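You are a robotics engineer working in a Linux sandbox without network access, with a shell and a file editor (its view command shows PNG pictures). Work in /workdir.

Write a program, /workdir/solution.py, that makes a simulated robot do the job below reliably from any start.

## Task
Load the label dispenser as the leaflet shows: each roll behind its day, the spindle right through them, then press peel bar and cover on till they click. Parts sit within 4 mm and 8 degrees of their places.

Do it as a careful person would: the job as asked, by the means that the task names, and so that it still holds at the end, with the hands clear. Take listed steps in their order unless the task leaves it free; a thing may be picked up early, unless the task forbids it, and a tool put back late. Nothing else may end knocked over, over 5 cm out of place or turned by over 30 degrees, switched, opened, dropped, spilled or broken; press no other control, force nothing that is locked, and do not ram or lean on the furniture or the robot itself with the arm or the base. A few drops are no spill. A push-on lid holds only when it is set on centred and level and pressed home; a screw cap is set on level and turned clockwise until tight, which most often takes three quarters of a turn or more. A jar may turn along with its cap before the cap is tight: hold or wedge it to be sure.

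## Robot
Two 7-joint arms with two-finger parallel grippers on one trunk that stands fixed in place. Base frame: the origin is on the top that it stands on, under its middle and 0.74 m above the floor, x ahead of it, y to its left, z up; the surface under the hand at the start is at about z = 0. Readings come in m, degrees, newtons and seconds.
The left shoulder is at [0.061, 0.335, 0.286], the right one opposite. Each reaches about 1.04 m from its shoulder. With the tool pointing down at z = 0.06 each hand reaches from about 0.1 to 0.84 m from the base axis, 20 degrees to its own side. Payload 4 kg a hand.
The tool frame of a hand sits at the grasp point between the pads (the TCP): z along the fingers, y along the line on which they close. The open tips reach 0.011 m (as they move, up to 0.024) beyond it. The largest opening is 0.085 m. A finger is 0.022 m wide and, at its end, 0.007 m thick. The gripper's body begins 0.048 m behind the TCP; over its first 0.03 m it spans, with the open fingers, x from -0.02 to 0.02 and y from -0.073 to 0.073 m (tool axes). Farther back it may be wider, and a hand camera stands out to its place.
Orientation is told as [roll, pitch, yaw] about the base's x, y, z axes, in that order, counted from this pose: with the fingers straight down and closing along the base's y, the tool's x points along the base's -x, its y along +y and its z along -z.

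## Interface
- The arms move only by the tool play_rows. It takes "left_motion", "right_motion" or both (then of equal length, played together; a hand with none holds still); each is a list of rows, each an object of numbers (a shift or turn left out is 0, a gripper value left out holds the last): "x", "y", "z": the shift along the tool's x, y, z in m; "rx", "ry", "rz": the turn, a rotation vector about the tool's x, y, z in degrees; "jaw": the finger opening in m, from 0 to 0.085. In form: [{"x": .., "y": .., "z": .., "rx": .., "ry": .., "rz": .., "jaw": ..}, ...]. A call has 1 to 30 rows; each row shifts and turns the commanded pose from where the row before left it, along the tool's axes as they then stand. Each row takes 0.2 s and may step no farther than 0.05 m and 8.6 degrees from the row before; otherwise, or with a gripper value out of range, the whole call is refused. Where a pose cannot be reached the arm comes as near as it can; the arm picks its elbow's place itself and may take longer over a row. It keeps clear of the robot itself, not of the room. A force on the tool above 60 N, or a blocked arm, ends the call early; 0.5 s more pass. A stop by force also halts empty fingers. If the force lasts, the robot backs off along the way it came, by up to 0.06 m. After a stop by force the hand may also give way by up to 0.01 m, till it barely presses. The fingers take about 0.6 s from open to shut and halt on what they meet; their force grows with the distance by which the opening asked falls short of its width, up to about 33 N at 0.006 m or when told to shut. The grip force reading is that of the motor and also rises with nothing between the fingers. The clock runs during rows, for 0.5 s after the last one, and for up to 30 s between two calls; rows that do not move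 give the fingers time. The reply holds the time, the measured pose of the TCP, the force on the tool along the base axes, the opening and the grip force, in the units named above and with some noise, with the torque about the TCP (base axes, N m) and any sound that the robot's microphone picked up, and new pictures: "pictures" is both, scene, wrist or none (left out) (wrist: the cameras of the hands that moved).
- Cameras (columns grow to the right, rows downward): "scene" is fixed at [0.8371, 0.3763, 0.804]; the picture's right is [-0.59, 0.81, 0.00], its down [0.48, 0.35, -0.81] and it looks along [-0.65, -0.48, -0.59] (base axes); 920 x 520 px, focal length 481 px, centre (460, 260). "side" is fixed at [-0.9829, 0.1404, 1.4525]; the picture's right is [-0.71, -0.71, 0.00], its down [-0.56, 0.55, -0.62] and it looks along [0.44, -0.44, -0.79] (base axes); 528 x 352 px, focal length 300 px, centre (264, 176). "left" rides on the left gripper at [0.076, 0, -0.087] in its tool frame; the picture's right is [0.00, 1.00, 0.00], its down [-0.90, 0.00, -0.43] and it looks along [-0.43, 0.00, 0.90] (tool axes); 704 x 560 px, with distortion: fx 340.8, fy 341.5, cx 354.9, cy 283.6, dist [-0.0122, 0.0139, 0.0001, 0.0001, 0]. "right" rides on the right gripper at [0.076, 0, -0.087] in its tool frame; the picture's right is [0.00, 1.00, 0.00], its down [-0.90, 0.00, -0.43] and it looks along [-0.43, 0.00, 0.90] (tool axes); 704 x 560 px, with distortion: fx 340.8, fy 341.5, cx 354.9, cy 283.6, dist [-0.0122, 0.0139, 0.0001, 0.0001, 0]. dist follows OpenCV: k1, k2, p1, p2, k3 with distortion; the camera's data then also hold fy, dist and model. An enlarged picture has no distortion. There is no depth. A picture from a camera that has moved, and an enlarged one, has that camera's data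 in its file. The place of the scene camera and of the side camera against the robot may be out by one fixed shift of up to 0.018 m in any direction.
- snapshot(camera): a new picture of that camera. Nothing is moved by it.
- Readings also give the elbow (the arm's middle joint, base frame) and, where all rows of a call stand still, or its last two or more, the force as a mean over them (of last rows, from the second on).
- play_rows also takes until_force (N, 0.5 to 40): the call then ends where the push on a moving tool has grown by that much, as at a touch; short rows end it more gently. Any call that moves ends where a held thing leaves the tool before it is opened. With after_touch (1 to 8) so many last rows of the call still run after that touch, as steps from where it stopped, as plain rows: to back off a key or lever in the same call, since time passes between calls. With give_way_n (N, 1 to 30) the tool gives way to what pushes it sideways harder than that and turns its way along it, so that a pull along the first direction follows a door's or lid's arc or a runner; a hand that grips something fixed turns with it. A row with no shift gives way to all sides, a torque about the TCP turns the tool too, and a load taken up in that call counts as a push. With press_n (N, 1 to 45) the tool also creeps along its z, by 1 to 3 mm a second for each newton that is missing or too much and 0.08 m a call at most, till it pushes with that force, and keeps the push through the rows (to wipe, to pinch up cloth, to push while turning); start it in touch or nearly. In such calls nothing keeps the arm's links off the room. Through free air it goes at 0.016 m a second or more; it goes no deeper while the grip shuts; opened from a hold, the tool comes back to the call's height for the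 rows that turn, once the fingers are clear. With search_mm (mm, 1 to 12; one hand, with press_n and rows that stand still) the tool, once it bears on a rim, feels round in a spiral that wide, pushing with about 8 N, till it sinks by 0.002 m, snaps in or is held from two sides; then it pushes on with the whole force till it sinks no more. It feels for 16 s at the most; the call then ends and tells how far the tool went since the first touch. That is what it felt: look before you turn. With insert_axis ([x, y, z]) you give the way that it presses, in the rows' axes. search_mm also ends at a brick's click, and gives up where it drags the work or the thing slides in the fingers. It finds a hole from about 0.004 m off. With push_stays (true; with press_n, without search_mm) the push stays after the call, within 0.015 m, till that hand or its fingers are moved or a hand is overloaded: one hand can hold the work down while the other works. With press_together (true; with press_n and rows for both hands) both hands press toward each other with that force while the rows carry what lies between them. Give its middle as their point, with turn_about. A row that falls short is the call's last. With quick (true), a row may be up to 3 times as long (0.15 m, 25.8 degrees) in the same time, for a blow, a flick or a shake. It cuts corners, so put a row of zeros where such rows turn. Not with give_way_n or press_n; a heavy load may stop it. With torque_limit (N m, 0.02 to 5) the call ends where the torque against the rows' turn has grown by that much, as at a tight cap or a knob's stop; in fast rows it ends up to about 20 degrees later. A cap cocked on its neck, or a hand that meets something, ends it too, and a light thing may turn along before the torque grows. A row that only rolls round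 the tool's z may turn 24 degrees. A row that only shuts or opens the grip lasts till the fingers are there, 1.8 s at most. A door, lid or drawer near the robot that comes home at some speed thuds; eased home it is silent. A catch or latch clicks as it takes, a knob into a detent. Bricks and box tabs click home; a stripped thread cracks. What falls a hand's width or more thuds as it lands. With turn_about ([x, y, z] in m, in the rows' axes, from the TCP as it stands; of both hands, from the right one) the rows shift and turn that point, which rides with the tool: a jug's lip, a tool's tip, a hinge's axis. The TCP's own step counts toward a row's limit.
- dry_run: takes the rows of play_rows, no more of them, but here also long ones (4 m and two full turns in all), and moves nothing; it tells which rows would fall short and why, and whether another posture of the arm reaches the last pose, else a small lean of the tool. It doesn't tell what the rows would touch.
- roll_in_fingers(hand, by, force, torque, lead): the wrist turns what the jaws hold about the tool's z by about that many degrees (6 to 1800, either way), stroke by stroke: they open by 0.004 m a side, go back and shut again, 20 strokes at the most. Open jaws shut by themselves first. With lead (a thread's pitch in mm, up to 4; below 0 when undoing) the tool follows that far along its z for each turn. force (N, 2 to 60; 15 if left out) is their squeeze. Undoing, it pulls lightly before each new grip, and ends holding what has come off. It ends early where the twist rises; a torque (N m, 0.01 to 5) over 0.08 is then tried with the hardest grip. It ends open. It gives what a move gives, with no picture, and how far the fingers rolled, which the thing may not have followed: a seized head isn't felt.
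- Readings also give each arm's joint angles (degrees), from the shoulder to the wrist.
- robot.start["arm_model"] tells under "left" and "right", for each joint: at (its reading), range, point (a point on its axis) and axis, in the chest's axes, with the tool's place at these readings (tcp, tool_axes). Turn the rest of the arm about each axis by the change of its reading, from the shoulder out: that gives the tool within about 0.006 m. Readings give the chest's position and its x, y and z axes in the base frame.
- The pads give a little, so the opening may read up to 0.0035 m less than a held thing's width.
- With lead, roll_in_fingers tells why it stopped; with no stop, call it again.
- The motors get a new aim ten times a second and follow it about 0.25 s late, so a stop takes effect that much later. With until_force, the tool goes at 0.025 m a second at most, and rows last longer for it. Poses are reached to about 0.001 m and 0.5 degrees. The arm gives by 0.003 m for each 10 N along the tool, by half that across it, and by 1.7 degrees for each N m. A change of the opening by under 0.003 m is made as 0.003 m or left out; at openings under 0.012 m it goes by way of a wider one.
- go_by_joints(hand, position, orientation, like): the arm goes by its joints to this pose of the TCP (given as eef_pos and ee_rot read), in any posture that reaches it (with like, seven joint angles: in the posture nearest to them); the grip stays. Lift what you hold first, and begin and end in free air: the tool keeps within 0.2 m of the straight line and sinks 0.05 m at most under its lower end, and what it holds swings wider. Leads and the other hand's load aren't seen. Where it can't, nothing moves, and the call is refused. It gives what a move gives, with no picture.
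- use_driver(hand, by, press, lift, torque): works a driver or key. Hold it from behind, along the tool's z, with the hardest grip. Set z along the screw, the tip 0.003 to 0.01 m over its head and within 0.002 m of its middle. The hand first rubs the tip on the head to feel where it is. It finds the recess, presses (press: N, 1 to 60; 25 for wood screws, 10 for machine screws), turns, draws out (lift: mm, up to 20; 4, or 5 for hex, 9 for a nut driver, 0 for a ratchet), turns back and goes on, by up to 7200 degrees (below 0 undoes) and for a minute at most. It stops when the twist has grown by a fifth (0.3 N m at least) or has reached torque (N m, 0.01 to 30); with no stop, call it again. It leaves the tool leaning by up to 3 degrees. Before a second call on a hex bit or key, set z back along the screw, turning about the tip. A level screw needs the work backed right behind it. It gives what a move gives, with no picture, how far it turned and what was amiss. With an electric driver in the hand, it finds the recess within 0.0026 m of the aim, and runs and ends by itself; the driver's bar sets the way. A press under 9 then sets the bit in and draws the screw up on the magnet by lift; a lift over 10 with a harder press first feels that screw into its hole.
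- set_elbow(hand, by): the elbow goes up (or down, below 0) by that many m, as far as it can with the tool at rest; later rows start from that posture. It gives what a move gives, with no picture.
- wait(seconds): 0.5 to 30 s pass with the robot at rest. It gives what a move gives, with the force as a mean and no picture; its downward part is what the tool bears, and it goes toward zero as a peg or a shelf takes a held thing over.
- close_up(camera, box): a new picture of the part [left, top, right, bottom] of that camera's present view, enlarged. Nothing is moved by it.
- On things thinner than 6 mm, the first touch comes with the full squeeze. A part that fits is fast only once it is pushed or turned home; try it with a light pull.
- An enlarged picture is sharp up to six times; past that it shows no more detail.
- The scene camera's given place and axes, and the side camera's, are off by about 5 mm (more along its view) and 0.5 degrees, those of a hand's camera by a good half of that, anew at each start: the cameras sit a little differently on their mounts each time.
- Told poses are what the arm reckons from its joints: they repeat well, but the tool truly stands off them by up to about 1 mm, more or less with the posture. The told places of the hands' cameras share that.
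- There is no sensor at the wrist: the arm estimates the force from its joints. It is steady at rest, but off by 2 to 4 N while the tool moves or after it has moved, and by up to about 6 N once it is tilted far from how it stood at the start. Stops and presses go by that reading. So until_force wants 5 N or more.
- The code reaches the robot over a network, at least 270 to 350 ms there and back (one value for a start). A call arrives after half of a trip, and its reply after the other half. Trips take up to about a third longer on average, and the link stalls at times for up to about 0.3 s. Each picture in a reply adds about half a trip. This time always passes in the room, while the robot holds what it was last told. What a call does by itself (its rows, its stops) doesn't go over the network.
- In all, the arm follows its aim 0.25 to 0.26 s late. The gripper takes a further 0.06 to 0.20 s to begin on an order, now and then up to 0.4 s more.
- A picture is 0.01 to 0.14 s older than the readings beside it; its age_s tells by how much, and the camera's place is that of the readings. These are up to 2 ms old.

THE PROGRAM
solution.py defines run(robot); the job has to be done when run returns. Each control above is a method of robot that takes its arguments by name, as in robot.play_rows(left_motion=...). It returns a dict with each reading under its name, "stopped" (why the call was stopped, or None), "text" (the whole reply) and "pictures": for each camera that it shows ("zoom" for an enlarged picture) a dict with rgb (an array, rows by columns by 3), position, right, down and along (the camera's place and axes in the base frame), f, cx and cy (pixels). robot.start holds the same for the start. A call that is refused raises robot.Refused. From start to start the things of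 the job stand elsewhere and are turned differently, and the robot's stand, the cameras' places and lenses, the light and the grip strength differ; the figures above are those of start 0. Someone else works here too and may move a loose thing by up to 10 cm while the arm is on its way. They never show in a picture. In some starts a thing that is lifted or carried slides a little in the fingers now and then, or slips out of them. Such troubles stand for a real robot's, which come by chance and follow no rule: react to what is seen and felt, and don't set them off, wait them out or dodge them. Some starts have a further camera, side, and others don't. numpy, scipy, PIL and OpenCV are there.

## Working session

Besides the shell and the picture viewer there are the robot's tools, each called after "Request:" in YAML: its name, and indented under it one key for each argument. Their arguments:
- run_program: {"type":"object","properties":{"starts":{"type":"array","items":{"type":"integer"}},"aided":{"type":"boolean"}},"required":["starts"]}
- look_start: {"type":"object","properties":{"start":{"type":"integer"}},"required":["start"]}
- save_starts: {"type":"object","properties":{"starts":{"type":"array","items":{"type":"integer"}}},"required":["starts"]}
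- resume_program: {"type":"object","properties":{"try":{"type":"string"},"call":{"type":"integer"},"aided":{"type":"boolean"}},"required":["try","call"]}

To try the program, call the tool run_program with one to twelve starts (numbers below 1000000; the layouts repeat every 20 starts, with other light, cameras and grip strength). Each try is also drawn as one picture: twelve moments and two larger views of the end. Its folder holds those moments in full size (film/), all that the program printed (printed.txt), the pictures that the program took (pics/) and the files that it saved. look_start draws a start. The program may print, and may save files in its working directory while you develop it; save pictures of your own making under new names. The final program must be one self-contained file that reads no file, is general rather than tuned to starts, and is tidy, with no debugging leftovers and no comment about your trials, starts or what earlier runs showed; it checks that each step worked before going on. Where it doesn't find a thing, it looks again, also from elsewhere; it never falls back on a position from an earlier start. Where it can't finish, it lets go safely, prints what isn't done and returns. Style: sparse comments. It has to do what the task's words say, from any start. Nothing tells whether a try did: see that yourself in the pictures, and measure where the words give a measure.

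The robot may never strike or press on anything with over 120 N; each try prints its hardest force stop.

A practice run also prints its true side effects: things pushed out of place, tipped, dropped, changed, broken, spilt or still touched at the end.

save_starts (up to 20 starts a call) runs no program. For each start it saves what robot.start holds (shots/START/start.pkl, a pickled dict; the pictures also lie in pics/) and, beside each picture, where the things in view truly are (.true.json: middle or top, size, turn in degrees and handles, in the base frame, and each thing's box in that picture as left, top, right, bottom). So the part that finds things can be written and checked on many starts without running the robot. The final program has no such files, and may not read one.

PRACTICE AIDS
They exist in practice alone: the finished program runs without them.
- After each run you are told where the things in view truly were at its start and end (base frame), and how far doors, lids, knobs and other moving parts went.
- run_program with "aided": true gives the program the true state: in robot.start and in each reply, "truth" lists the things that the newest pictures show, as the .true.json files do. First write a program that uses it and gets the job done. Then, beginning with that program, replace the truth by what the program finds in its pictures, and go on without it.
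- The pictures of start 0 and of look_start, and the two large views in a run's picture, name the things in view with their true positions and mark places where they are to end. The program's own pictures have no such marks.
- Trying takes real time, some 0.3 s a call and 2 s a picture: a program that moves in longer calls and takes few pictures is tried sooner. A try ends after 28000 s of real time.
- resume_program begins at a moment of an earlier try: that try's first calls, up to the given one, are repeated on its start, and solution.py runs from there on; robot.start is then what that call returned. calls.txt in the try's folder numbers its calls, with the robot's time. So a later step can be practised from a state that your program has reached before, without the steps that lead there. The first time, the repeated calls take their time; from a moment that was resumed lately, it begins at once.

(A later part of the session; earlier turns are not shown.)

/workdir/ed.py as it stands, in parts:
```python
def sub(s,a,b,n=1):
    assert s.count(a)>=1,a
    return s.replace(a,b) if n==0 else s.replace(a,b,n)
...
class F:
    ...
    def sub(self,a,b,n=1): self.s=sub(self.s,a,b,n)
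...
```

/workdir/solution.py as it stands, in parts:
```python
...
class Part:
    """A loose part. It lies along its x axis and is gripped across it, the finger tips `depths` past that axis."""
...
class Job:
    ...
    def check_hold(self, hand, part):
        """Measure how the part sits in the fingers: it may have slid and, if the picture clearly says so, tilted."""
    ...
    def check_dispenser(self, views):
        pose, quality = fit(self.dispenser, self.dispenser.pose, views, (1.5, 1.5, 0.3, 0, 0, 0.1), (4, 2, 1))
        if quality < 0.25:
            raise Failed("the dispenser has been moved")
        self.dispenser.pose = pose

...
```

```bash
cd /workdir && cat > tmp/p.py <<'E'
from ed import F
with F('d_job') as f:
    f.sub("def check_hold(self, hand, part):", "def check_hold(self, hand, part, tilt_proof=Part.tilt_proof):")
    f.sub("straight[1] + part.tilt_proof else", "straight[1] + tilt_proof else")
    f.sub("self.check_dispenser([self.check_hold(hand, part)])", "self.check_dispenser([self.check_hold(hand, part, part.tilt_proof)])")
E
PYTHONPATH=. python3 tmp/p.py && python3 mk.py final && awk 'length>125' solution.py; wc -l solution.py; grep -n "^import\|^from\|open(\|truth\|pickle" solution.py; cat src/a_base.py src/b_view.py
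```

```text
1625 solution.py
2:from itertools import combinations, product
4:import cv2
5:import numpy as np
6:from scipy.optimize import least_squares
7:from scipy.spatial.transform import Rotation
"""Load a day-label dispenser: seven rolls, the spindle, the peel bar and the cover."""
from itertools import combinations, product

import cv2
import numpy as np
from scipy.optimize import least_squares
from scipy.spatial.transform import Rotation

MM = 0.001
X, Y, Z = np.eye(3)
TOOL_DOWN = np.diag([-1.0, 1.0, -1.0, 1.0])


class Failed(Exception):
    """A step did not work."""


# ---------------------------------------------------------------- poses (4 x 4)

def unit(v):
    return v / (np.linalg.norm(v, axis=-1, keepdims=True) + 1e-12)


def wrap(degrees, period=360):
    return (degrees + period / 2) % period - period / 2


def pose_of(position=(0, 0, 0), axes=np.eye(3)):
    pose = np.eye(4)
    pose[:3, :3], pose[:3, 3] = axes, position
    return pose


def shift(x=0.0, y=0.0, z=0.0):
    return pose_of((x, y, z))


def turn(axis, degrees):
    return pose_of(axes=Rotation.from_rotvec(np.radians(degrees) * np.asarray(axis)).as_matrix())


def flat(x, y, z, yaw):
    return shift(x, y, z) @ turn(Z, yaw)


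def from_step(step):
    return pose_of(step[:3], Rotation.from_rotvec(step[3:]).as_matrix())


def to_step(pose):
    return np.r_[pose[:3, 3], Rotation.from_matrix(pose[:3, :3]).as_rotvec()]


def inv(pose):
    return pose_of(-pose[:3, :3].T @ pose[:3, 3], pose[:3, :3].T)


def apply(pose, points):
    return np.asarray(points) @ pose[:3, :3].T + pose[:3, 3]


def yaw_of(pose):
    return np.degrees(np.arctan2(pose[1, 0], pose[0, 0]))


def gap(a, b):
    """Distance and angle (degrees) between two poses."""
    step = to_step(inv(a) @ b)
    return np.linalg.norm(step[:3]), np.degrees(np.linalg.norm(step[3:]))


def between(a, b, share):
    spin = Rotation.from_rotvec(share * to_step(inv(a) @ b)[3:]).as_matrix()
    return pose_of((a + share * (b - a))[:3, 3], a[:3, :3] @ spin)


def steps(a, b, metres, degrees):
    count = int(max(np.divide(gap(a, b), (metres, degrees)))) + 1
    return [between(a, b, (k + 1) / count) for k in range(count)]


def at_height(pose, z):
    return shift(z=z - pose[2, 3]) @ pose


def levelled(pose, least_tilt=0.04):
    """The same place and x axis, with y horizontal; a slight tilt is taken as none."""
    if abs(pose[2, 0]) < least_tilt:
        return flat(*pose[:3, 3], yaw_of(pose))
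    y = unit(np.cross(Z, pose[:3, 0])) if abs(pose[2, 0]) < 0.999 else pose[:3, 1]
    return pose_of(pose[:3, 3], np.stack([pose[:3, 0], y, np.cross(pose[:3, 0], y)], 1))


def offset(pose, place):
    """Shift (m) of a part in the axes of its place, and the angle between their x axes."""
    local = inv(place) @ pose
    return local[:3, 3], np.degrees(np.arccos(min(abs(local[0, 0]), 1)))


def box_corners(xs, ys, zs):
    return np.array(list(product(xs, ys, zs)), float)


# ---------------------------------------------------------------- pictures

# Hue, saturation, brightness and chroma ranges of each colour.
COLOURS = {
    "blue": ((195, 250), (0.33, 2), (0.10, 2), (-1, 2)),
    "yellow": ((42.5, 66), (0.47, 2), (0.22, 2), (-1, 2)),
    "red": ((-18, 13), (0.36, 2), (0.12, 2), (-1, 2)),
    "brown": ((12, 30.5), (0.22, 0.72), (0.08, 0.72), (-1, 0.40)),
    "green": ((85, 165), (0.25, 2), (0.10, 2), (-1, 2)),
    "orange": ((15, 34), (0.56, 2), (0.25, 2), (0.27, 2)),
    "black": ((-99, 999), (-1, 0.36), (-1, 0.38), (-1, 2)),
    "wood": ((29, 46), (0.16, 0.70), (0.20, 2), (-1, 2)),
}
SOFTNESS = (4.0, 0.12, 0.10, 0.08)


def likeness(rgb, colour):
    """How much each pixel is of that colour, from 0 to 1."""
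    rgb = np.ascontiguousarray(rgb, np.float32)
    hue, _, value = np.moveaxis(cv2.cvtColor(rgb.reshape(1, -1, 3), cv2.COLOR_RGB2HSV).reshape(rgb.shape), -1, 0)
    chroma = value - rgb.min(-1)
    result = 1.0
    features = ((hue + 40) % 360 - 40, chroma / (value + 0.02), value, chroma)
    for feature, (low, high), soft in zip(features, COLOURS[colour], SOFTNESS):
        result = result * np.clip(np.minimum(feature - low, high - feature) / soft + 0.5, 0, 1)
    return result.astype(np.float32)


def white_balance(rgb):
    """Gains that make the commonest pale colour neutral."""
    pixels = rgb[::4, ::4].reshape(-1, 3).astype(float)
    pixels = pixels[(pixels.min(1) > 40) & (pixels.max(1) < 235)]
    gain = np.ones(3)
    for paleness in (0.6, 0.85, 0.9):
        balanced = pixels * gain
        pale = pixels[balanced.min(1) > paleness * balanced.max(1)]
        if len(pale) > 100:
            gain = 1 / np.median(pale / pale.mean(1, keepdims=True), 0)
    return gain.astype(np.float32)


def camera_pose(picture):
    axes = np.stack([picture["right"], picture["down"], picture["along"]], 1)
    return pose_of(picture["position"], Rotation.from_matrix(axes).as_matrix())


def project(lens, camera, points):
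    local = apply(inv(camera), points)
    x, y = (local[..., i] / np.maximum(local[..., 2], 1e-3) for i in (0, 1))
    if lens.get("dist") is not None:
        k1, k2, p1, p2, k3 = lens["dist"]
        r = np.minimum(x * x + y * y, 4.0)
        x, y = x * k + 2 * p1 * x * y + p2 * (r + 2 * x * x), y * k + p1 * (r + 2 * y * y) + 2 * p2 * x * y
    return np.stack([lens["f"] * x + lens["cx"], lens.get("fy", lens["f"]) * y + lens["cy"]], -1)


def sample(image, pixels):
    grid = np.clip(pixels - 0.5, -9, 9999).astype(np.float32)
    return cv2.remap(image, grid[..., 0], grid[..., 1], cv2.INTER_LINEAR)


def tip_reach(opening):
    """How far the finger tips stand beyond the grasp point."""
    return 0.011 + 0.0133 * (1 - min(opening / 0.085, 1.0) ** 2.3)


def gripper_blocks(opening):
    """Convex pieces that enclose the gripper, in the tool's frame."""
    w, tip = opening / 2, tip_reach(opening)
    pad = box_corners((-0.011, 0.011), (w, w + 0.007), (tip, tip - 0.038))
    back = np.r_[box_corners((-0.008, 0.008), (w + 0.006, w + 0.014), (tip - 0.002,)),
                 box_corners((-0.014, 0.014), (w + 0.002, w + 0.024), (tip - 0.04,))]
    links = np.r_[box_corners((-0.016, 0.016), (w + 0.002, w + 0.034), (tip - 0.044,)),
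                  box_corners((-0.02, 0.02), (0.008, 0.075), (-0.07,))]
    palm = box_corners((-0.02, 0.02), (0, 0.03), (-0.054, -0.08))
    return [block * (1, side, 1) for block in (pad, back, links, palm) for side in (-1, 1)]


def hand_points(opening):
    """Points all over the gripper, its camera and the wrist."""
    blocks = [*gripper_blocks(opening), box_corners((0.05, 0.1), (-0.025, 0.025), (-0.075, -0.115)),
              prism(circle(0.047, 8), (-0.1, -0.33))[:, ::-1]]
    return np.concatenate([np.linspace(a, b, 5) for block in blocks for a, b in combinations(block, 2)])


class View:
    """A picture of a hand's camera."""

    def __init__(self, hand, picture):
        self.hand, self.lens = hand, picture
        self.image = picture["rgb"].astype(np.float32) * (hand.gain / 255)
        self.told = camera_pose(picture)
        self.tool = self.told @ inv(hand.bracket)
        self.clear = np.ones(self.image.shape[:2], np.float32)
        self.maps = {}
        self.hide(self.tool, hand.opening)

    @property
    def camera(self):
        return self.told @ self.hand.mount

    @property
    def eye(self):
        return self.camera[:3, 3]

    def project(self, points):
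        return project(self.lens, self.camera, points)

    def hull(self, points):
        return cv2.convexHull(np.clip(self.project(points), -5000, 5000).astype(np.int32))

    def hide(self, tool, opening):
        for block in gripper_blocks(opening):
            cv2.fillConvexPoly(self.clear, self.hull(apply(tool, block)), 0)

    def scale(self, point):
        """Pixels to the metre at that point."""
        return self.lens["f"] / max(apply(inv(self.camera), point)[2], 0.02)

    def at_level(self, pixel, z):
        """The point at height z that is seen at this pixel."""
        target = np.array(pixel, float)
        for _ in range(3):
            ray = self.camera[:3, :3] @ [*((target - (self.lens["cx"], self.lens["cy"])) / self.lens["f"]), 1]
            point = self.eye + ray * (z - self.eye[2]) / min(ray[2], -0.05)
            target += pixel - self.project(point)
        return point

    def map(self, colour):
        if colour not in self.maps:
            self.maps[colour] = likeness(cv2.GaussianBlur(self.image, (0, 0), 0.8), colour) * self.clear
        return self.maps[colour]

    def values(self, image, points):
        return sample(image, self.project(np.reshape(points, (-1, 1, 3))))[:, 0]

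    def sees(self, points):
        return self.values(self.clear, points) > 0.99

    def blobs(self, colour, z, least, join=0.0):
        """Pixel lists of the patches of a colour whose area at height z is at least the given one."""
        scale = self.scale(self.at_level(np.array(self.clear.shape[::-1]) / 2, z))
        mask = (self.map(colour) > 0.5).astype(np.uint8)
        size = int(join * scale) | 1
        mask = cv2.morphologyEx(mask, cv2.MORPH_CLOSE, np.ones((size, size), np.uint8))
        count, labels, stats, _ = cv2.connectedComponentsWithStats(mask)
        large = [i for i in np.argsort(-stats[:, 4]) if i and stats[i, 4] > least * scale ** 2]
        return [np.argwhere(labels == i)[:, ::-1] + 0.5 for i in large[:14]]

    def cross_sections(self, points, tangents, outward, offsets, along):
        centre = self.project(points)
        tangent = unit(self.project(points + 1e-4 * tangents) - centre)
        normal = tangent[:, ::-1] * (1, -1)
        normal *= np.where(((self.project(points + 1e-4 * outward) - centre) * normal).sum(1) < 0, -1, 1)[:, None]
        grid = centre[:, None] + normal[:, None] * np.atleast_2d(offsets)[..., None]
        profile = np.mean([sample(self.image, grid + k * tangent[:, None]) for k in along], 0)
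        return centre, normal, profile, sample(self.clear, grid)

    def find_edges(self, points, tangents, outward, colour, reach):
        """Where a colour ends near each point: pixel, normal, and whether it was found and could be seen."""
        if colour == "steel":
            return self.find_rod(points, tangents, outward, reach)
        scale = self.scale(points.mean(0))
        pitch = max(0.5, scale * 0.00015)
        count = int(max(reach * scale, 1.5) / pitch) + 5
        offsets = np.arange(-count, count + 1) * pitch
        centre, normal, profile, clear = self.cross_sections(points, tangents, outward, offsets,
                                                             pitch * np.array([-4, -2, 0, 2, 4]))
        like = likeness(profile, colour)
        slope = np.linalg.norm(profile[:, 6:-2] - profile[:, 2:-6], axis=2)
        inside, outside = np.maximum(like[:, :-8], like[:, 1:-7]), np.minimum(like[:, 8:], like[:, 7:-1])
        brighter = profile[:, 7:-1].min(2) - profile[:, 1:-7].min(2)
        score = np.sqrt(slope) * inside * np.maximum(1 - outside, np.clip(brighter * 6 - 0.3, 0, 1))
        rows, best = np.arange(len(points)), score.argmax(1)
        found = score[rows, best] > 0.12
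        for _ in range(3):
            near = np.clip(best[:, None] + (-1, 0, 1), 0, slope.shape[1] - 1)
            best = near[rows, slope[rows[:, None], near].argmax(1)]
        found &= (best > 0) & (best < slope.shape[1] - 1)
        best = np.clip(best, 1, slope.shape[1] - 2)
        a, b, c = (slope[rows, best + k] for k in (-1, 0, 1))
        offset = offsets[best + 4] + pitch * np.clip(0.5 * (a - c) / np.minimum(a - 2 * b + c, -1e-6), -1, 1)
        visible = clear[:, count - 4:count + 5].min(1) > 0.99
        found &= visible & (clear[rows, best + 7] > 0.99) & (clear[rows, best + 1] > 0.99)
        return centre + normal * offset[:, None], normal, found, visible

    def find_rod(self, points, tangents, outward, reach):
        """As find_edges, for the middle line of the steel rod: a streaky band with a bright line along it."""
        pitch, half = ROD_RADIUS / 20, 32
        count = int(max(reach, 2 * MM) / pitch) + half
        normals = unit(np.cross(tangents, points - self.eye))
        offsets = np.arange(-count, count + 1) * pitch
        grid = points[:, None] + normals[:, None] * offsets[:, None]
        profile = np.mean([sample(self.image, self.project(grid + k * MM * tangents[:, None]))
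                           for k in range(-6, 7, 2)], 0)
        visible = sample(self.clear, self.project(grid[:, count - 26:count + 27])).min(1) > 0.99
        window = np.lib.stride_tricks.sliding_window_view(profile, 2 * half + 1, axis=1)
        pale = window.min(2)
        shine = pale[..., 22:-22].max(2) - np.maximum(pale[..., 12:22].min(2), pale[..., -22:-12].min(2))
        changes = np.minimum(np.linalg.norm(window[..., 4:] - window[..., :-4], axis=2), 0.06)
        band = changes[..., 8:-8].mean(2) - (changes[..., :7].mean(2) + changes[..., -7:].mean(2)) / 3
        score = band * np.clip(shine / 0.06, 0, 1) * visible[:, None]
        rows, places = np.arange(len(points)), np.arange(score.shape[1])
        ends = np.array(list(product(places[::2], repeat=2)))
        lines = np.rint(np.linspace(*ends.T, len(points)).T).astype(int)
        line = lines[score[rows, lines].sum(1).argmax()]
        score *= abs(places - line[:, None]) <= 5
        weight = np.maximum(score - 0.85 * score.max(1, keepdims=True), 0) + 1e-9
        offset = weight @ offsets[half:-half] / weight.sum(1)
        normal = unit(self.project(points + 1e-4 * normals) - self.project(points))
        return self.project(points + normals * offset[:, None]), normal, score.max(1) > 0.012, visible
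```

```bash
cd /workdir && cat src/b2_models.py
```

```text
# ---------------------------------------------------------------- the things

# The dispenser's frame: on the top of its base plate, x from Monday to Sunday, y away from the day strip.
DAYS = (("Monday", "blue"), ("Tuesday", "yellow"), ("Wednesday", "red"), ("Thursday", "brown"),
        ("Friday", "green"), ("Saturday", "orange"), ("Sunday", "black"))
PLATE_TOP = BOARD_TOP = 0.008
BAY_PITCH = 0.03
AXIS_Y, AXIS_Z = 0.0263, 0.0273
STRIP_Y = -0.0522
WALL_X = 0.117
ROLL_RADIUS, CORE_RADIUS, ROLL_HALF, LABEL_HALF = 0.026, 0.0143, 0.012, 0.0107
ROD_RADIUS = 0.005


def bay_x(day):
    return (day - 3) * BAY_PITCH


def rectangle_edges(x, y, half_x, half_y):
    sides = []
    for s in (-1, 1):
        sides += [((x + s * half_x, y + t * half_y, 0), Y, s * X) for t in np.linspace(-0.6, 0.6, 4)]
        sides += [((x + t * half_x, y + s * half_y, 0), X, s * Y) for t in np.linspace(-0.7, 0.7, 5)]
    return [np.array(column) for column in zip(*sides)]


def prism(profile, xs):
    return np.array([(x, y, z) for x in xs for y, z in profile])


def circle(radius, count=24):
    angles = np.arange(count) * 2 * np.pi / count
    return radius * np.stack([np.cos(angles), np.sin(angles)], 1)


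def box_distance(corners, points):
    return np.maximum(corners.min(0) - points, points - corners.max(0)).max(1).min()


def outline(corners, eye, spacing):
    """Points, tangents and outward directions along the silhouette of a convex body."""
    middle = corners.mean(0)
    sight = unit(middle - eye)
    across = unit(np.cross(sight, (0.31, 0.52, 0.13)))
    rays = (corners - eye) @ np.stack([across, np.cross(sight, across), sight], 1)
    ring = corners[cv2.convexHull((1000 * rays[:, :2] / np.maximum(rays[:, 2:], 1e-3)).astype(np.float32),
                                  returnPoints=False)[:, 0]]
    points, tangents = [], []
    for a, b in zip(ring, np.roll(ring, -1, 0)):
        length = np.linalg.norm(np.cross(b - a, unit(a - eye)))
        count = int(length / spacing) if length > 0.03 else int(length / (1.5 * MM) + 0.3)
        points += [a + (b - a) * (k + 0.5) / count for k in range(count)]
        tangents += [unit(b - a)] * count
    points, tangents = np.array(points), np.array(tangents)
    outward = unit(np.cross(tangents, points - eye))
    return points, tangents, outward * np.sign(((points - middle) * outward).sum(1))[:, None]


class Dispenser:
    name = "dispenser"
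    corners = box_corners((-0.12, 0.12), (-0.064, 0.063), (-PLATE_TOP, 0.04))
    grip = shift(0, 0.0275, 0.0215) @ TOOL_DOWN
    width = 0.06
    blocks = [box_corners((-0.117, 0.117), (-0.063, 0.063), (-PLATE_TOP, 0)),
              box_corners((-0.117, 0.117), (-0.002, 0.056), (0, 0.013)),
              *(box_corners((s * 0.106, s * WALL_X), (0, 0.053), (0, 0.055)) for s in (-1, 1))]

    def __init__(self):
        self.pose = None
        self.empty = True

    def distance(self, points):
        return min(box_distance(block, points) for block in self.blocks)

    def edges(self, eye):
        groups = [(*rectangle_edges(bay_x(i), STRIP_Y, 0.01375, 0.0087), colour) for i, (_, colour) in enumerate(DAYS)]
        if self.empty:
            groups += [(*rectangle_edges(bay_x(i), AXIS_Y, 0.01105, 0.00755), DAYS[i][1]) for i in range(6)]
        return groups


class Part:
    """A loose part. It lies along its x axis and is gripped across it, the finger tips `depths` past that axis."""
    colour = "red"
    pose = None
    done = False
    leans = lays = (0,)
    pitches = (0, 10, -10)
    flips = (0, 180)
    reversible = True
    margin, alongs = 0.016, (0,)
    sure, tilt_proof = 0.8, 0.2
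    rolled = 0
    in_dispenser = upside_down = False
    bumps = ()  # where the tool stood when it met something on its way to the part

    def distance(self, points):
        return box_distance(self.corners, points)

    def lowest(self, pose):
        return apply(pose, np.r_[self.corners, self.solid])[:, 2].min()

    def lay(self, rolled):
        """Take the part as lying so many degrees round from the right way up; its frame stays upright."""
        self.rolled = rolled
        self.solid, self.corners = (apply(turn(X, rolled), points) for points in (type(self).solid, type(self).corners))

    def roll_in_grip(self, opening):
        return self.rolled

    def plausible(self, pose, view):
        return True

    def ways_to_hold(self, pose):
        """Pairs of the part's pose, turned about its axis if it is round, and the tool's pose in that frame."""
        choices = product(self.leans, self.flips, self.alongs, self.pitches, self.depths)
        return [(pose @ turn(X, lean), turn(Z, flip) @ shift(-along) @ turn(Y, pitch) @ self.grip(depth))
                for lean, flip, along, pitch, depth in choices]

    def grip(self, depth):
        return shift(z=tip_reach(self.width) - depth) @ TOOL_DOWN

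    def way_to_take_over(self, pose, tool, degrees):
        """The same for a second hand, so many degrees round from the tool that holds the part."""
        pose = pose @ turn(Z, 180 * (pose[0, 0] > 0)) @ turn(X, degrees)
        along = (inv(pose) @ tool)[0, 3]
        return pose, shift(along - 0.055 * np.sign(along)) @ self.grip(self.depths[0])

    def postures(self, bearing):
        return [flat(0, 0, self.height, bearing + yaw) for yaw in self.doubt]

    def edges(self, eye):
        return [(*outline(self.solid, eye, 0.005), self.colour)]


class Roll(Part):
    corners = solid = prism(circle(ROLL_RADIUS), (-ROLL_HALF, ROLL_HALF))
    area, height, width, depths = 200e-6, 0.034, 0.052, (0.012, 0.008, 0.004)
    leans = range(-32, 33, 4)
    pitches = (0, 10, -10, 20, -20)
    slack = (6, 6, 6, 0, 4, 8)

    def __init__(self, day):
        self.name, self.colour = f"{DAYS[day][0]} roll", DAYS[day][1]
        self.seat = shift(bay_x(day), AXIS_Y, AXIS_Z)

    def distance(self, points):
        return np.maximum(abs(points[:, 0]) - ROLL_HALF, np.hypot(*points[:, 1:].T) - ROLL_RADIUS).min()

    def plausible(self, pose, view):
        """In dim light only their saturation tells the orange labels from the brown ones."""
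        radial = prism(circle(1, 90), (0,))
        front = radial[radial @ unit(apply(inv(pose), view.eye) * (0, 1, 1)) > 0.6]
        band = np.concatenate([ROLL_RADIUS * front + x * X for x in np.linspace(-0.008, 0.008, 9)])
        colour = np.median(view.values(view.image, apply(pose, band)), 0)
        return self.colour != ("brown" if colour.min() < 0.37 * colour.max() else "orange")

    def ways_to_hold(self, pose):
        if not self.rolled:
            return super().ways_to_hold(pose)
        pose = pose @ turn(Z, 180 * (pose[2, 0] < 0))
        return [(pose @ turn(X, spin), turn(Y, 90) @ self.grip(depth))
                for spin, depth in product(range(0, 360, 15), (0.007, 0.002))]

    def way_to_take_over(self, pose, tool, degrees):
        return pose_of(pose[:3, 3], (tool @ turn(Y, 90) @ turn(X, degrees))[:3, :3]), self.grip(self.depths[0])

    def postures(self, bearing):
        return [flat(0, 0, self.height, yaw) for yaw in range(0, 180, 15)] + [shift(z=0.016) @ turn(Y, 90)]

    def edges(self, eye):
        radial = prism(circle(1, 60), (0,))
        around = np.cross(X, radial)
        facing = (unit(eye - ROLL_RADIUS * radial) * radial).sum(1)
        parts = []
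        for s in (-1, 1):
            front = facing > (0.6 if self.in_dispenser else 0.35)
            parts.append((ROLL_RADIUS * radial[front] + s * LABEL_HALF * X, around[front], s * X + 0 * around[front]))
            if s * unit(eye - s * ROLL_HALF * X)[0] > 0.2 and not self.in_dispenser:
                parts.append((ROLL_RADIUS * radial + s * ROLL_HALF * X, around, radial))
                parts.append((CORE_RADIUS * radial[::3] + s * ROLL_HALF * X, around[::3], -radial[::3]))
        distance = np.hypot(*eye[1:])
        if distance > 2 * ROLL_RADIUS:
            for s in (-1, 1):
                angle = np.arctan2(eye[2], eye[1]) + s * np.arccos(ROLL_RADIUS / distance)
                normal = np.tile((0, np.cos(angle), np.sin(angle)), (7, 1))
                parts.append((ROLL_RADIUS * normal + np.linspace(-0.008, 0.008, 7)[:, None] * X, X + 0 * normal, normal))
        return [(*(np.concatenate(column) for column in zip(*parts)), self.colour)]


class PeelBar(Part):
    name, area, height, doubt = "peel bar", 900e-6, 0.023, (-1, 0, 1)
    width, depths, margin, alongs = 0.012, (0.0105, 0.007, 0.005, 0.003, 0.001), 0.01, (0.03,)
    lays, sure, tilt_proof = (0, 90), 0.93, 0.04
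    corners = solid = np.r_[box_corners((-0.112, 0.112), (-0.006, 0.006), (-0.0045, 0.0045)),
                            box_corners((-0.112, 0.112), (-0.0032, 0.0032), (-0.007, 0.007))]
    seat = shift(0, -0.0295, 0.015)
    slack = (6, 6, 6, 0, 1, 8)

    def roll_in_grip(self, opening):
        return 180 * self.upside_down if opening < 0.0129 else 90 if opening < 0.0144 else 45


class Cover(Part):
    """Its frame is in the middle of the handle."""
    name, area, height, doubt = "cover", 350e-6, 0.0365, (-30, -15, 0, 15, 30)
    width, depths, margin, alongs = 0.063, (0.025, 0.022, 0.017), 0.014, (0, 0.03)
    lays = (0, 180)
    solid = np.concatenate([box_corners((-x, x), (-y, y), (-0.0065, z)) for x, y, z in
                            ((0.0246, 0.0062, 0.005), (0.0231, 0.0077, 0.005), (0.0231, 0.0062, 0.0065))])
    corners = box_corners((-0.1205, 0.1205), (-0.0315, 0.0315), (-0.0275, -0.0065))
    seat = shift(0, AXIS_Y, 0.0675)
    slack = (6, 6, 6, 0, 1, 8)

    def distance(self, points):
        return min(box_distance(self.corners, points), box_distance(self.solid, points))

    def lay(self, rolled):
        super().lay(rolled)
        self.depths, self.margin, self.alongs = (((0.002, -0.002, -0.008), 0.022, (0.05,)) if rolled
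                                                 else (Cover.depths, Cover.margin, Cover.alongs))

    def plausible(self, pose, view):
        return (pose[2, 3] < 0.02) == bool(self.rolled)


class Spindle(Part):
    """Its frame is in the middle of the knob, x toward the tip."""
    name, area, height, doubt = "spindle", 250e-6, 0.021, range(0, 180, 30)
    width, depths, margin, alongs = 0.0197, (0.01, 0.007, 0.003), 0.007, (-0.004,)
    leans = range(-24, 25, 4)
    flips = (180,)
    reversible = False
    tip = 0.243
    solid = prism(circle(0.01, 16), (-0.011, 0.011))
    corners = box_corners((-0.011, tip), (-0.01, 0.01), (-0.01, 0.01))
    seat = flat(WALL_X + 0.011, AXIS_Y, AXIS_Z, 180)
    slack = (6, 6, 6, 0, 1, 8)

    def lowest(self, pose):
        return min(pose[2, 3] - 0.01, apply(pose, self.tip * X)[2] - ROD_RADIUS)

    def edges(self, eye):
        points, tangents, outward = outline(self.solid, eye, 0.005)
        free = (points[:, 0] < 0) | (abs(points @ unit(np.cross(X, eye))) > ROD_RADIUS + MM) | (eye[0] < 0)
        line = np.arange(0.03, self.tip - 0.012, 0.008)[:, None] * X
        knob, rod = (points[free], tangents[free], outward[free], self.colour), (line, X + 0 * line, Y + 0 * line, "steel")
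        return [knob] if self.in_dispenser else [knob, rod]


# ---------------------------------------------------------------- fitting the things to pictures

def match_edges(thing, pose, view, reach):
    """The thing's edge points that were found, their pixels and normals, and how many should show."""
    rows, shown = [(np.zeros((0, 3)), np.zeros((0, 2)), np.zeros((0, 2)))], 0
    for points, tangents, outward, colour in thing.edges(apply(inv(pose), view.eye)):
        if len(points):
            pixels, normals, found, visible = view.find_edges(
                apply(pose, points), tangents @ pose[:3, :3].T, outward @ pose[:3, :3].T, colour, reach)
            rows.append((points[found], pixels[found], normals[found]))
            shown += visible.sum()
    return (*(np.concatenate(column) for column in zip(*rows)), shown)


def edge_errors(match, lens, camera, pose):
    points, pixels, normals, _ = match
    return ((project(lens, camera, apply(pose, points)) - pixels) * normals).sum(1)


def soften(errors):
    return np.sign(errors) * np.sqrt(np.log1p(errors ** 2))


def fit(thing, pose, views, slack, reaches=(3, 2, 1)):
    """Refine a pose; slack is its doubt along and about its own axes (mm, degrees).

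    Returns the pose and the share of the thing's edges in view that are where it says.
    """
    slack = np.array(slack) * [MM, MM, MM, *[np.pi / 180] * 3]
    start, x = pose, np.zeros(6)
    grain = [max(0.5, view.scale(pose[:3, 3]) * 0.2 * MM) for view in views]
    cameras = [view.camera for view in views]
    for reach in reaches:
        matches = [match_edges(thing, pose, view, reach * MM) for view in views]
        if sum(len(match[0]) for match in matches) < 10:
            return pose, 0.0

        def errors(x, widen):
            moved = start @ from_step(x * slack)
            return np.concatenate([edge_errors(match, view.lens, camera, moved) / (size * widen)
                                   for match, view, camera, size in zip(matches, views, cameras, grain)])

        x = least_squares(lambda x: np.r_[soften(errors(x, reach)), x], x, method="lm", max_nfev=70, xtol=1e-4, ftol=1e-4).x
        pose = start @ from_step(x * slack)
    return pose, (abs(errors(x, 1)) < 2).sum() / max(sum(match[3] for match in matches), 30)


def best(fits):
    return max(fits, key=lambda found: found[1], default=(None, 0.0))


def fit_in_depth(part, pose, views):
    """Fit a part to two views, from starts that the first view cannot tell apart."""
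    def lowered(pose):
        return [shift(*(d * MM * unit(pose[:3, 3] - views[0].eye))) @ pose for d in (-24, -16, -8, 8, 16, 24)]

    def tilted(pose):
        axis = unit(np.cross(X, apply(inv(pose), views[0].eye)))
        return [pose @ turn(axis, degrees) for degrees in (-18, -12, -6, 6, 12, 18)]

    def slid(pose):
        return [pose @ shift(d * MM) for d in (-27, -18, -9, 9, 18, 27)]

    found, least_tilt = (None, 0.0), 1 if part.rolled == 180 else 0.04
    for vary in (lambda pose: [pose], lowered, tilted, slid, lowered, tilted, slid):
        if found[1] < part.sure:
            fits = [fit(part, levelled(start, least_tilt), views, (6, 6, 8, 0, 5 * (least_tilt < 1), 5), (6, 4, 2, 1.5))
                    for start in vary(pose)]
            found = best([found, *(new for new in fits if part.plausible(new[0], views[0]))])
            pose = found[0] if found[1] > 0.5 else pose
    if isinstance(part, Cover) and found[1] > 0:  # it may lie canted on something
        canted = best(fit(part, found[0] @ turn(X, cant), views, (6, 6, 8, 8, 5, 5), (6, 4, 2, 1.5)) for cant in (-15, 15))
        found = canted if canted[1] > found[1] + 0.1 else found
    return found


def calibrate(hand, dispenser, pose, views):
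    """Find how the camera sits on the hand from several views of the dispenser; gives the dispenser's pose."""
    matches = []
    for view in views:
        guesses = [guess for guess in (pose, find_dispenser(dispenser, view)[0]) if guess is not None]
        seen, quality = best(fit(dispenser, guess, [view], (10, 10, 5, 0.5, 0.5, 2), (5, 3, 2, 1)) for guess in guesses)
        if quality > 0.45 and gap(seen, pose)[0] < 0.03:
            matches.append((view, match_edges(dispenser, seen, view, 1 * MM)))
    if len(matches) < 3:
        return None
    pose = at_height(pose, PLATE_TOP)
    mount_slack = np.array([0.004] * 3 + [0.004] * 3)
    pose_slack = np.array([0.01, 0.01, 0.0005, 0, 0, 0.03])
    view_slack = np.array([0.0003] * 3 + [0.005, 0.005, 0.001])

    def errors(x):
        mount, moved = from_step(x[:6] * mount_slack), pose @ from_step(x[6:12] * pose_slack)
        terms = [edge_errors(match, view.lens, view.told @ mount, moved @ from_step(own * view_slack)) / 0.6
                 for (view, match), own in zip(matches, x[12:].reshape(-1, 6))]
        return np.r_[np.concatenate(terms), x]

    x = least_squares(errors, np.zeros(12 + 6 * len(matches))).x
    x = least_squares(errors, x, loss="soft_l1").x
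    hand.mount = from_step(x[:6] * mount_slack)
    return pose @ from_step(x[6:12] * pose_slack)


def find_dispenser(dispenser, view):
    """Search a picture for the day strip."""
    spots = [(i, view.at_level(blob.mean(0), PLATE_TOP)) for i in (0, 1, 2, 4, 5)
             for blob in view.blobs(DAYS[i][1], PLATE_TOP, 50e-6, 0.004)]
    cell = box_corners((-0.012, -0.006, 0, 0.006, 0.012), (-0.007, 0.007), (0,))
    guesses = []
    for (i, a), (j, b) in combinations(spots, 2):
        if i < j and abs(np.linalg.norm(b - a) - (j - i) * BAY_PITCH) < 0.007:
            yaw = np.degrees(np.arctan2(*(b - a)[1::-1]))
            for y in (STRIP_Y, AXIS_Y):
                pose = flat(*(a + b) / 2, yaw) @ shift(-bay_x((i + j) / 2), -y)
                score = sum(view.values(view.map(colour), apply(pose, cell + (bay_x(k), STRIP_Y, 0))).mean()
                            for k, (_, colour) in enumerate(DAYS))
                score += sum(view.values(view.map("black"), apply(pose, cell + (bay_x(k), -0.028, 0))).mean()
                             for k in range(7)) / 4
                guesses.append((score, pose))
    fits = [fit(dispenser, pose, [view], (5, 5, 3, 0, 0, 3), (4, 3, 2, 1)) for pose in best_distinct(guesses, 1.2, 4)]
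    return best(found for found in fits if view.sees(apply(found[0], cell * (8, 1, 1) + STRIP_Y * Y)).mean() > 0.5)


def best_distinct(guesses, least, count):
    """The poses of the best (score, pose) pairs, without near twins."""
    poses = []
    for score, pose in sorted(guesses, key=lambda guess: -guess[0]):
        if score > least and all(max(np.divide(gap(pose, other), (0.005, 4))) > 1 for other in poses):
            poses.append(pose)
    return poses[:count]


def silhouette_match(view, thing, posture, pixel, span):
    """Slide the thing's silhouette over the picture near a pixel; gives the score and the pose."""
    pose = pose_of(view.at_level(pixel, posture[2, 3]), posture[:3, :3])
    scale = view.scale(pose[:3, 3])
    shrink = min(1.0, 1 / (scale * MM))
    shape = view.hull(apply(pose, thing.solid))[:, 0]
    low, high = shape.min(0) - int(0.006 * scale), shape.max(0) + int(0.006 * scale)
    if (high - low).max() > 2500:
        return 0.0, pose
    body = np.zeros((shrink * (high - low))[::-1].astype(int) + 1, np.float32)
    cv2.fillConvexPoly(body, np.round(shrink * (shape - low)).astype(np.int32), 1)
    ring = cv2.dilate(body, np.ones((9, 9))) - body
    margin = int(span * scale * shrink) + 1
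    grid = np.mgrid[-margin:body.shape[0] + margin, -margin:body.shape[1] + margin].T.swapaxes(0, 1)[..., ::-1]
    crop = sample(view.map(thing.colour), low + grid / shrink)
    scores = cv2.matchTemplate(crop, body / body.sum() - ring / max(ring.sum(), 1), cv2.TM_CCORR)
    _, score, _, corner = cv2.minMaxLoc(scores)
    return score, pose_of(view.at_level(pixel + (np.array(corner) - margin) / shrink, posture[2, 3]), posture[:3, :3])


def rod_direction(view, pose):
    """Turn a knob's pose toward the rod that sticks out of it."""
    band = box_corners(np.linspace(0.025, 0.2, 36), np.linspace(-0.009, 0.009, 19), (0,))
    scores = []
    for yaw in np.arange(0, 360, 0.75):
        pixels = view.project(apply(flat(*pose[:3, 3], yaw), band)).reshape(36, 19, 2)
        clear = sample(view.clear, pixels).min(1) > 0.99
        changes = np.diff(sample(view.image, pixels)[clear], axis=1)
        scores.append(np.linalg.norm(np.median(changes, 0), axis=1).sum() if clear.sum() > 8 else 0)
    return flat(*pose[:3, 3], 0.75 * np.argmax(scores))


def spot_part(thing, view):
    """Poses at which a picture may show the part, the likeliest first."""
    guesses = []
    for blob in view.blobs(thing.colour, 0.035, thing.area, 0.004):
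        middle = view.at_level(blob.mean(0), 0.035)
        spread, axes = np.linalg.eigh(np.cov(blob.T) + 1e-6 * np.eye(2))
        length = np.sqrt(12 * spread[1]) / view.scale(middle)
        size = np.linalg.norm(np.ptp(thing.solid, axis=0))
        if 0.3 * size < length < 2.6 * size and on_worktop(middle):
            ahead = view.at_level(blob.mean(0) + 5 * axes[:, 1], 0.035) - middle
            bearing = np.degrees(np.arctan2(ahead[1], ahead[0]))
            span = 0.012 + abs(length - size) / 2
            found = [silhouette_match(view, thing, posture, blob.mean(0), span) for posture in thing.postures(bearing)]
            guesses += sorted(found, key=lambda guess: -guess[0])[:4 if isinstance(thing, Roll) else 1]
    fits = []
    for pose in best_distinct(guesses, 0.2, 8):
        if isinstance(thing, Spindle):
            pose = rod_direction(view, pose)
        fits.append(fit(thing, pose, [view], thing.slack, (4, 3, 2, 1.5)))
    return sorted((found for found in fits if not isinstance(thing, Roll) or thing.plausible(found[0], view)),
                  key=lambda found: -found[1])


def on_worktop(point):
    return 0.08 < point[0] < 0.55 and abs(point[1]) < 0.8
```

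```bash
cd /workdir && cat src/c_hand.py
```

```text
# ---------------------------------------------------------------- the arms

WRIST = 0.3095                  # from the wrist's centre to the grasp point
UPPER_ARM, FOREARM = 0.4208, 0.3143
REACH = 0.715                   # from the shoulder to the wrist's centre
FARTHEST_LOOK = 0.49


def yaw_and_lean(tool):
    """A tool's orientation as a turn about the vertical followed by a lean."""
    lean = np.cross(-Z, tool[:3, 2])
    lean = unit(lean) * np.arctan2(np.linalg.norm(lean), -tool[2, 2])
    return yaw_of(from_step(np.r_[0, 0, 0, -lean]) @ tool @ TOOL_DOWN), lean


def safe_height(tool):
    """Above this the hand is clear of the parts and of the leaflet, which leans back at the rear of the worktop."""
    return float(np.clip(1.75 * (tool[0, 3] - 0.325), 0.1, 0.31))


def tool_pose(position, yaw, lean=(0, 0, 0)):
    return from_step(np.r_[position, lean]) @ turn(Z, yaw) @ TOOL_DOWN


class Hand:
    def __init__(self, robot, name):
        self.robot, self.name = robot, name
        self.side = 1 if name == "left" else -1
        self.reply = robot.start
        self.aim = self.pose
        self.home = tool_pose((0.45, self.side * 0.45, 0.28), self.side * 90)
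        self.held = self.holds = self.origin = None  # the thing, its pose in the tool's frame, where to put it down
        self.clicked = False
        model = robot.start["arm_model"][name]["point"]
        self.shoulder = np.r_[model[0][:2], model[1][2]] + robot.start["chest position"]
        picture = robot.start["pictures"].get(name) or robot.snapshot(camera=name)["pictures"][name]
        self.lens = picture
        self.bracket = inv(self.pose) @ camera_pose(picture)
        self.mount = np.eye(4)
        self.gain = white_balance(picture["rgb"])

    def read(self, key):
        return self.reply[f"{self.name}_{key}"]

    @property
    def pose(self):
        axes = Rotation.from_euler("xyz", self.read("ee_rot"), degrees=True).as_matrix()
        return pose_of(self.read("eef_pos"), axes) @ TOOL_DOWN

    @property
    def opening(self):
        return self.read("gripper_width")

    @property
    def force(self):
        return np.array(self.read("contact_force"))

    def wrist(self, tool):
        return apply(tool, -WRIST * Z) - self.shoulder

    def bearing(self, tool):
        x, y, _ = self.wrist(tool)
        return np.degrees(np.arctan2(y, x))

    def twist(self, tool):
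        """The last joint's angle at this pose, with the elbow up."""
        return wrap(180 + self.side * (self.bearing(tool) - yaw_and_lean(tool)[0]))

    def ease(self, tool):
        """Degrees that the arm has to spare: before the upper arm stands upright or the elbow is folded shut."""
        wrist = self.wrist(tool)
        span = np.linalg.norm(wrist)
        shoulder, elbow = np.degrees(np.arccos(np.clip(
            [(UPPER_ARM ** 2 + span ** 2 - FOREARM ** 2) / (2 * UPPER_ARM * span),
             (span ** 2 - UPPER_ARM ** 2 - FOREARM ** 2) / (2 * UPPER_ARM * FOREARM)], -1, 1)))
        return min(np.degrees(np.arccos(wrist[2] / span)) - shoulder - 9, 142 - elbow)

    def reaches(self, tool):
        return self.ease(tool) > 0 and np.linalg.norm(self.wrist(tool)) < REACH and abs(self.twist(tool)) < 155

    def eased(self, tool, pivot=None, least=0.0):
        """The pose, leant away from the shoulder about a point as far as the arm needs."""
        pivot = tool[:3, 3] if pivot is None else pivot
        axis = unit(np.cross(Z, pivot - self.shoulder))
        for lean in np.arange(0, 40, 0.5):
            pose = shift(*pivot) @ turn(axis, lean) @ shift(*-pivot) @ tool
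            if self.ease(pose) >= least:
                break
        return pose

    def play(self, poses, jaw=None, force=None):
        """Run through the poses; False if a straight move, guarded by a force, met something."""
        for first in range(0, len(poses), 30):
            start, rows = self.aim, []
            for pose in poses[first:first + 30]:
                step = to_step(inv(self.aim) @ pose) * [1, 1, 1, *[180 / np.pi] * 3]
                rows.append(dict(zip(("x", "y", "z", "rx", "ry", "rz"), step.tolist())))
                self.aim = pose
            if jaw is not None and first == 0:
                rows[0]["jaw"] = float(jaw)
            try:
                guard = {"until_force": force} if force else {}
                self.reply = self.robot.play_rows(**{f"{self.name}_motion": rows}, **guard)
            except self.robot.Refused:
                self.aim = start
                raise
            stopped = self.reply["stopped"] or ""
            distance, angle = gap(self.aim, self.pose)
            touched = "row's line" in self.reply["text"]
            short = not touched and (stopped or "out of reach" in self.reply["text"] or angle > 5
                                     or distance > (0.025 if force else 0.012))
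            self.clicked |= any(sound in self.reply["text"].partition("heard")[2] for sound in ("snap", "click"))
            if touched:
                way = (self.aim - start)[:3, 3]
                self.aim = between(start, self.aim, way @ (self.pose - start)[:3, 3] / max(way @ way, 1e-8))
            elif short:
                self.aim = self.pose
            if self.held and ("left the tool" in stopped or self.opening < 0.004):
                self.held.pose = at_height(self.aim @ self.holds, self.held.pose[2, 3])
                self.held = None
                raise Failed("it slipped out of the fingers")
            if "left the tool" in stopped:
                return self.line(poses[-1], 0.008, jaw, force)
            if short:
                raise Failed(f"the {self.name} arm did not get there")
            if touched:
                return False
        return True

    def line(self, goal, step=0.02, jaw=None, force=None):
        return self.play(steps(self.aim, goal, step, 5), jaw, force)

    def settle(self):
        """At rest, the robot's commanded pose is about where the tool is."""
        spin = max(0.0, 1 - 0.7 / max(gap(self.aim, self.pose)[1], 0.1))
        self.aim = pose_of(between(self.aim, self.pose, 0.6)[:3, 3], between(self.aim, self.pose, spin)[:3, :3])

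    def feel(self, goal, force=7, step=0.005):
        """Go toward the goal until something is met twice running; gives the distance left."""
        for _ in range(2):
            if self.line(goal, step, force=force) or gap(self.aim, goal)[0] < 0.004:
                break
        return gap(self.aim, goal)[0]

    def rise(self, height, step=0.015):
        if self.aim[2, 3] < height - 0.002:
            goal = at_height(self.aim, height)
            self.line(self.eased(goal) if height > 0.125 else goal, step)

    def route(self, goal, pace):
        """Eased poses to the goal, turning the way the wrist allows."""
        start = self.aim
        (yaw0, lean0), (yaw1, lean1) = yaw_and_lean(start), yaw_and_lean(goal)
        joint = self.read("joint angles")[6]
        twist = joint + wrap(self.twist(start) - joint)
        sweep = self.bearing(goal) - self.bearing(start) - self.side * (self.twist(goal) - twist)
        sweep += wrap(yaw1 - yaw0 - sweep)
        angle = np.hypot(sweep, np.degrees(np.linalg.norm(lean1 - lean0)))
        count = int(max(gap(start, goal)[0] / 0.028, angle / 6.2) / pace) + 3
        least = min(0.0, self.ease(start), self.ease(goal)) - 0.1
        speed = np.minimum(1, np.minimum(np.arange(count) + 0.5, count - 0.5 - np.arange(count)) / 2.5)
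        poses = [tool_pose(start[:3, 3] + s * (goal - start)[:3, 3], yaw0 + s * sweep, lean0 + s * (lean1 - lean0))
                 for s in np.cumsum(speed) / speed.sum()]
        poses = [self.eased(pose, least=least) for pose in poses]
        return [pose for a, b in zip([start] + poses, poses) for pose in steps(a, b, 0.045, 8.4)]

    def travel(self, goal, jaw=None, pace=1.0):
        self.play(self.route(goal, pace), jaw)

    def set_jaw(self, opening):
        self.play([self.aim], jaw=opening)
        return self.opening

    def park(self):
        if gap(self.aim, self.home)[0] > 0.02:
            self.rise(0.14, 0.03)
            self.travel(self.home, jaw=0.085)

    def elbow_up(self, goal):
        """Go by the joints to a pose in free air, in the posture that the other moves count on."""
        like = [-self.side * self.bearing(goal), 20, 0, 110, 0, 50, self.twist(goal)]
        angles = Rotation.from_matrix((goal @ TOOL_DOWN)[:3, :3]).as_euler("xyz", degrees=True)
        try:
            self.reply = self.robot.go_by_joints(hand=self.name, position=goal[:3, 3].tolist(),
                                                 orientation=angles.tolist(), like=[float(a) for a in like])
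            self.aim = self.pose if self.reply["stopped"] else goal
        except self.robot.Refused:
            self.travel(goal)

    def view_pose(self, target, distance, slant, yaw, swing):
        """The tool's pose whose camera looks at the target, slant degrees off the vertical and swung about it."""
        camera = self.bracket @ self.mount
        pitch = np.degrees(np.arctan2(-camera[0, 2], camera[2, 2]))
        tool = swing @ turn(Z, self.side * yaw) @ turn(Y, pitch - slant) @ TOOL_DOWN
        pose = self.eased(shift(*(target - apply(tool @ camera, distance * Z))) @ tool, target, 2.0)
        pose = at_height(pose, max(pose[2, 3], safe_height(pose)))
        wrist = self.wrist(pose)
        within = min(1.0, np.sqrt(REACH ** 2 - wrist[2] ** 2) / np.hypot(*wrist[:2]))
        return shift(*((within - 1) * wrist[:2])) @ pose

    def look(self, points=None):
        """A picture, enlarged to the given points if there are any."""
        self.settle()
        size = np.array(self.lens["rgb"].shape[1::-1])
        if points is not None:
            seen = project(self.lens, self.aim @ self.bracket @ self.mount, points)
            low, high = np.clip(seen.min(0) - 14, 0, size), np.clip(seen.max(0) + 14, 0, size)
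            extent = size * max(((high - low) / size).max(), 0.25)
            if extent[0] < 0.85 * size[0]:
                low = np.clip((low + high - extent) / 2, 0, size - extent)
                reply = self.robot.close_up(camera=self.name, box=[int(v) for v in (*low, *(low + extent))])
                return View(self, reply["pictures"]["zoom"])
        return View(self, self.robot.snapshot(camera=self.name)["pictures"][self.name])

    def look_at(self, target, distance, slant, points=None, yaw=90, swing=np.eye(4)):
        pose = self.view_pose(np.minimum(target, (FARTHEST_LOOK, np.inf, np.inf)), distance, slant, yaw, swing)
        self.rise(min(0.12, pose[2, 3]))
        self.travel(pose, jaw=None if self.held else 0.085)
        joints = self.read("joint angles")
        if joints[1] < 2 or abs(joints[2]) > 45:
            self.elbow_up(pose)
        return self.look(points)
```

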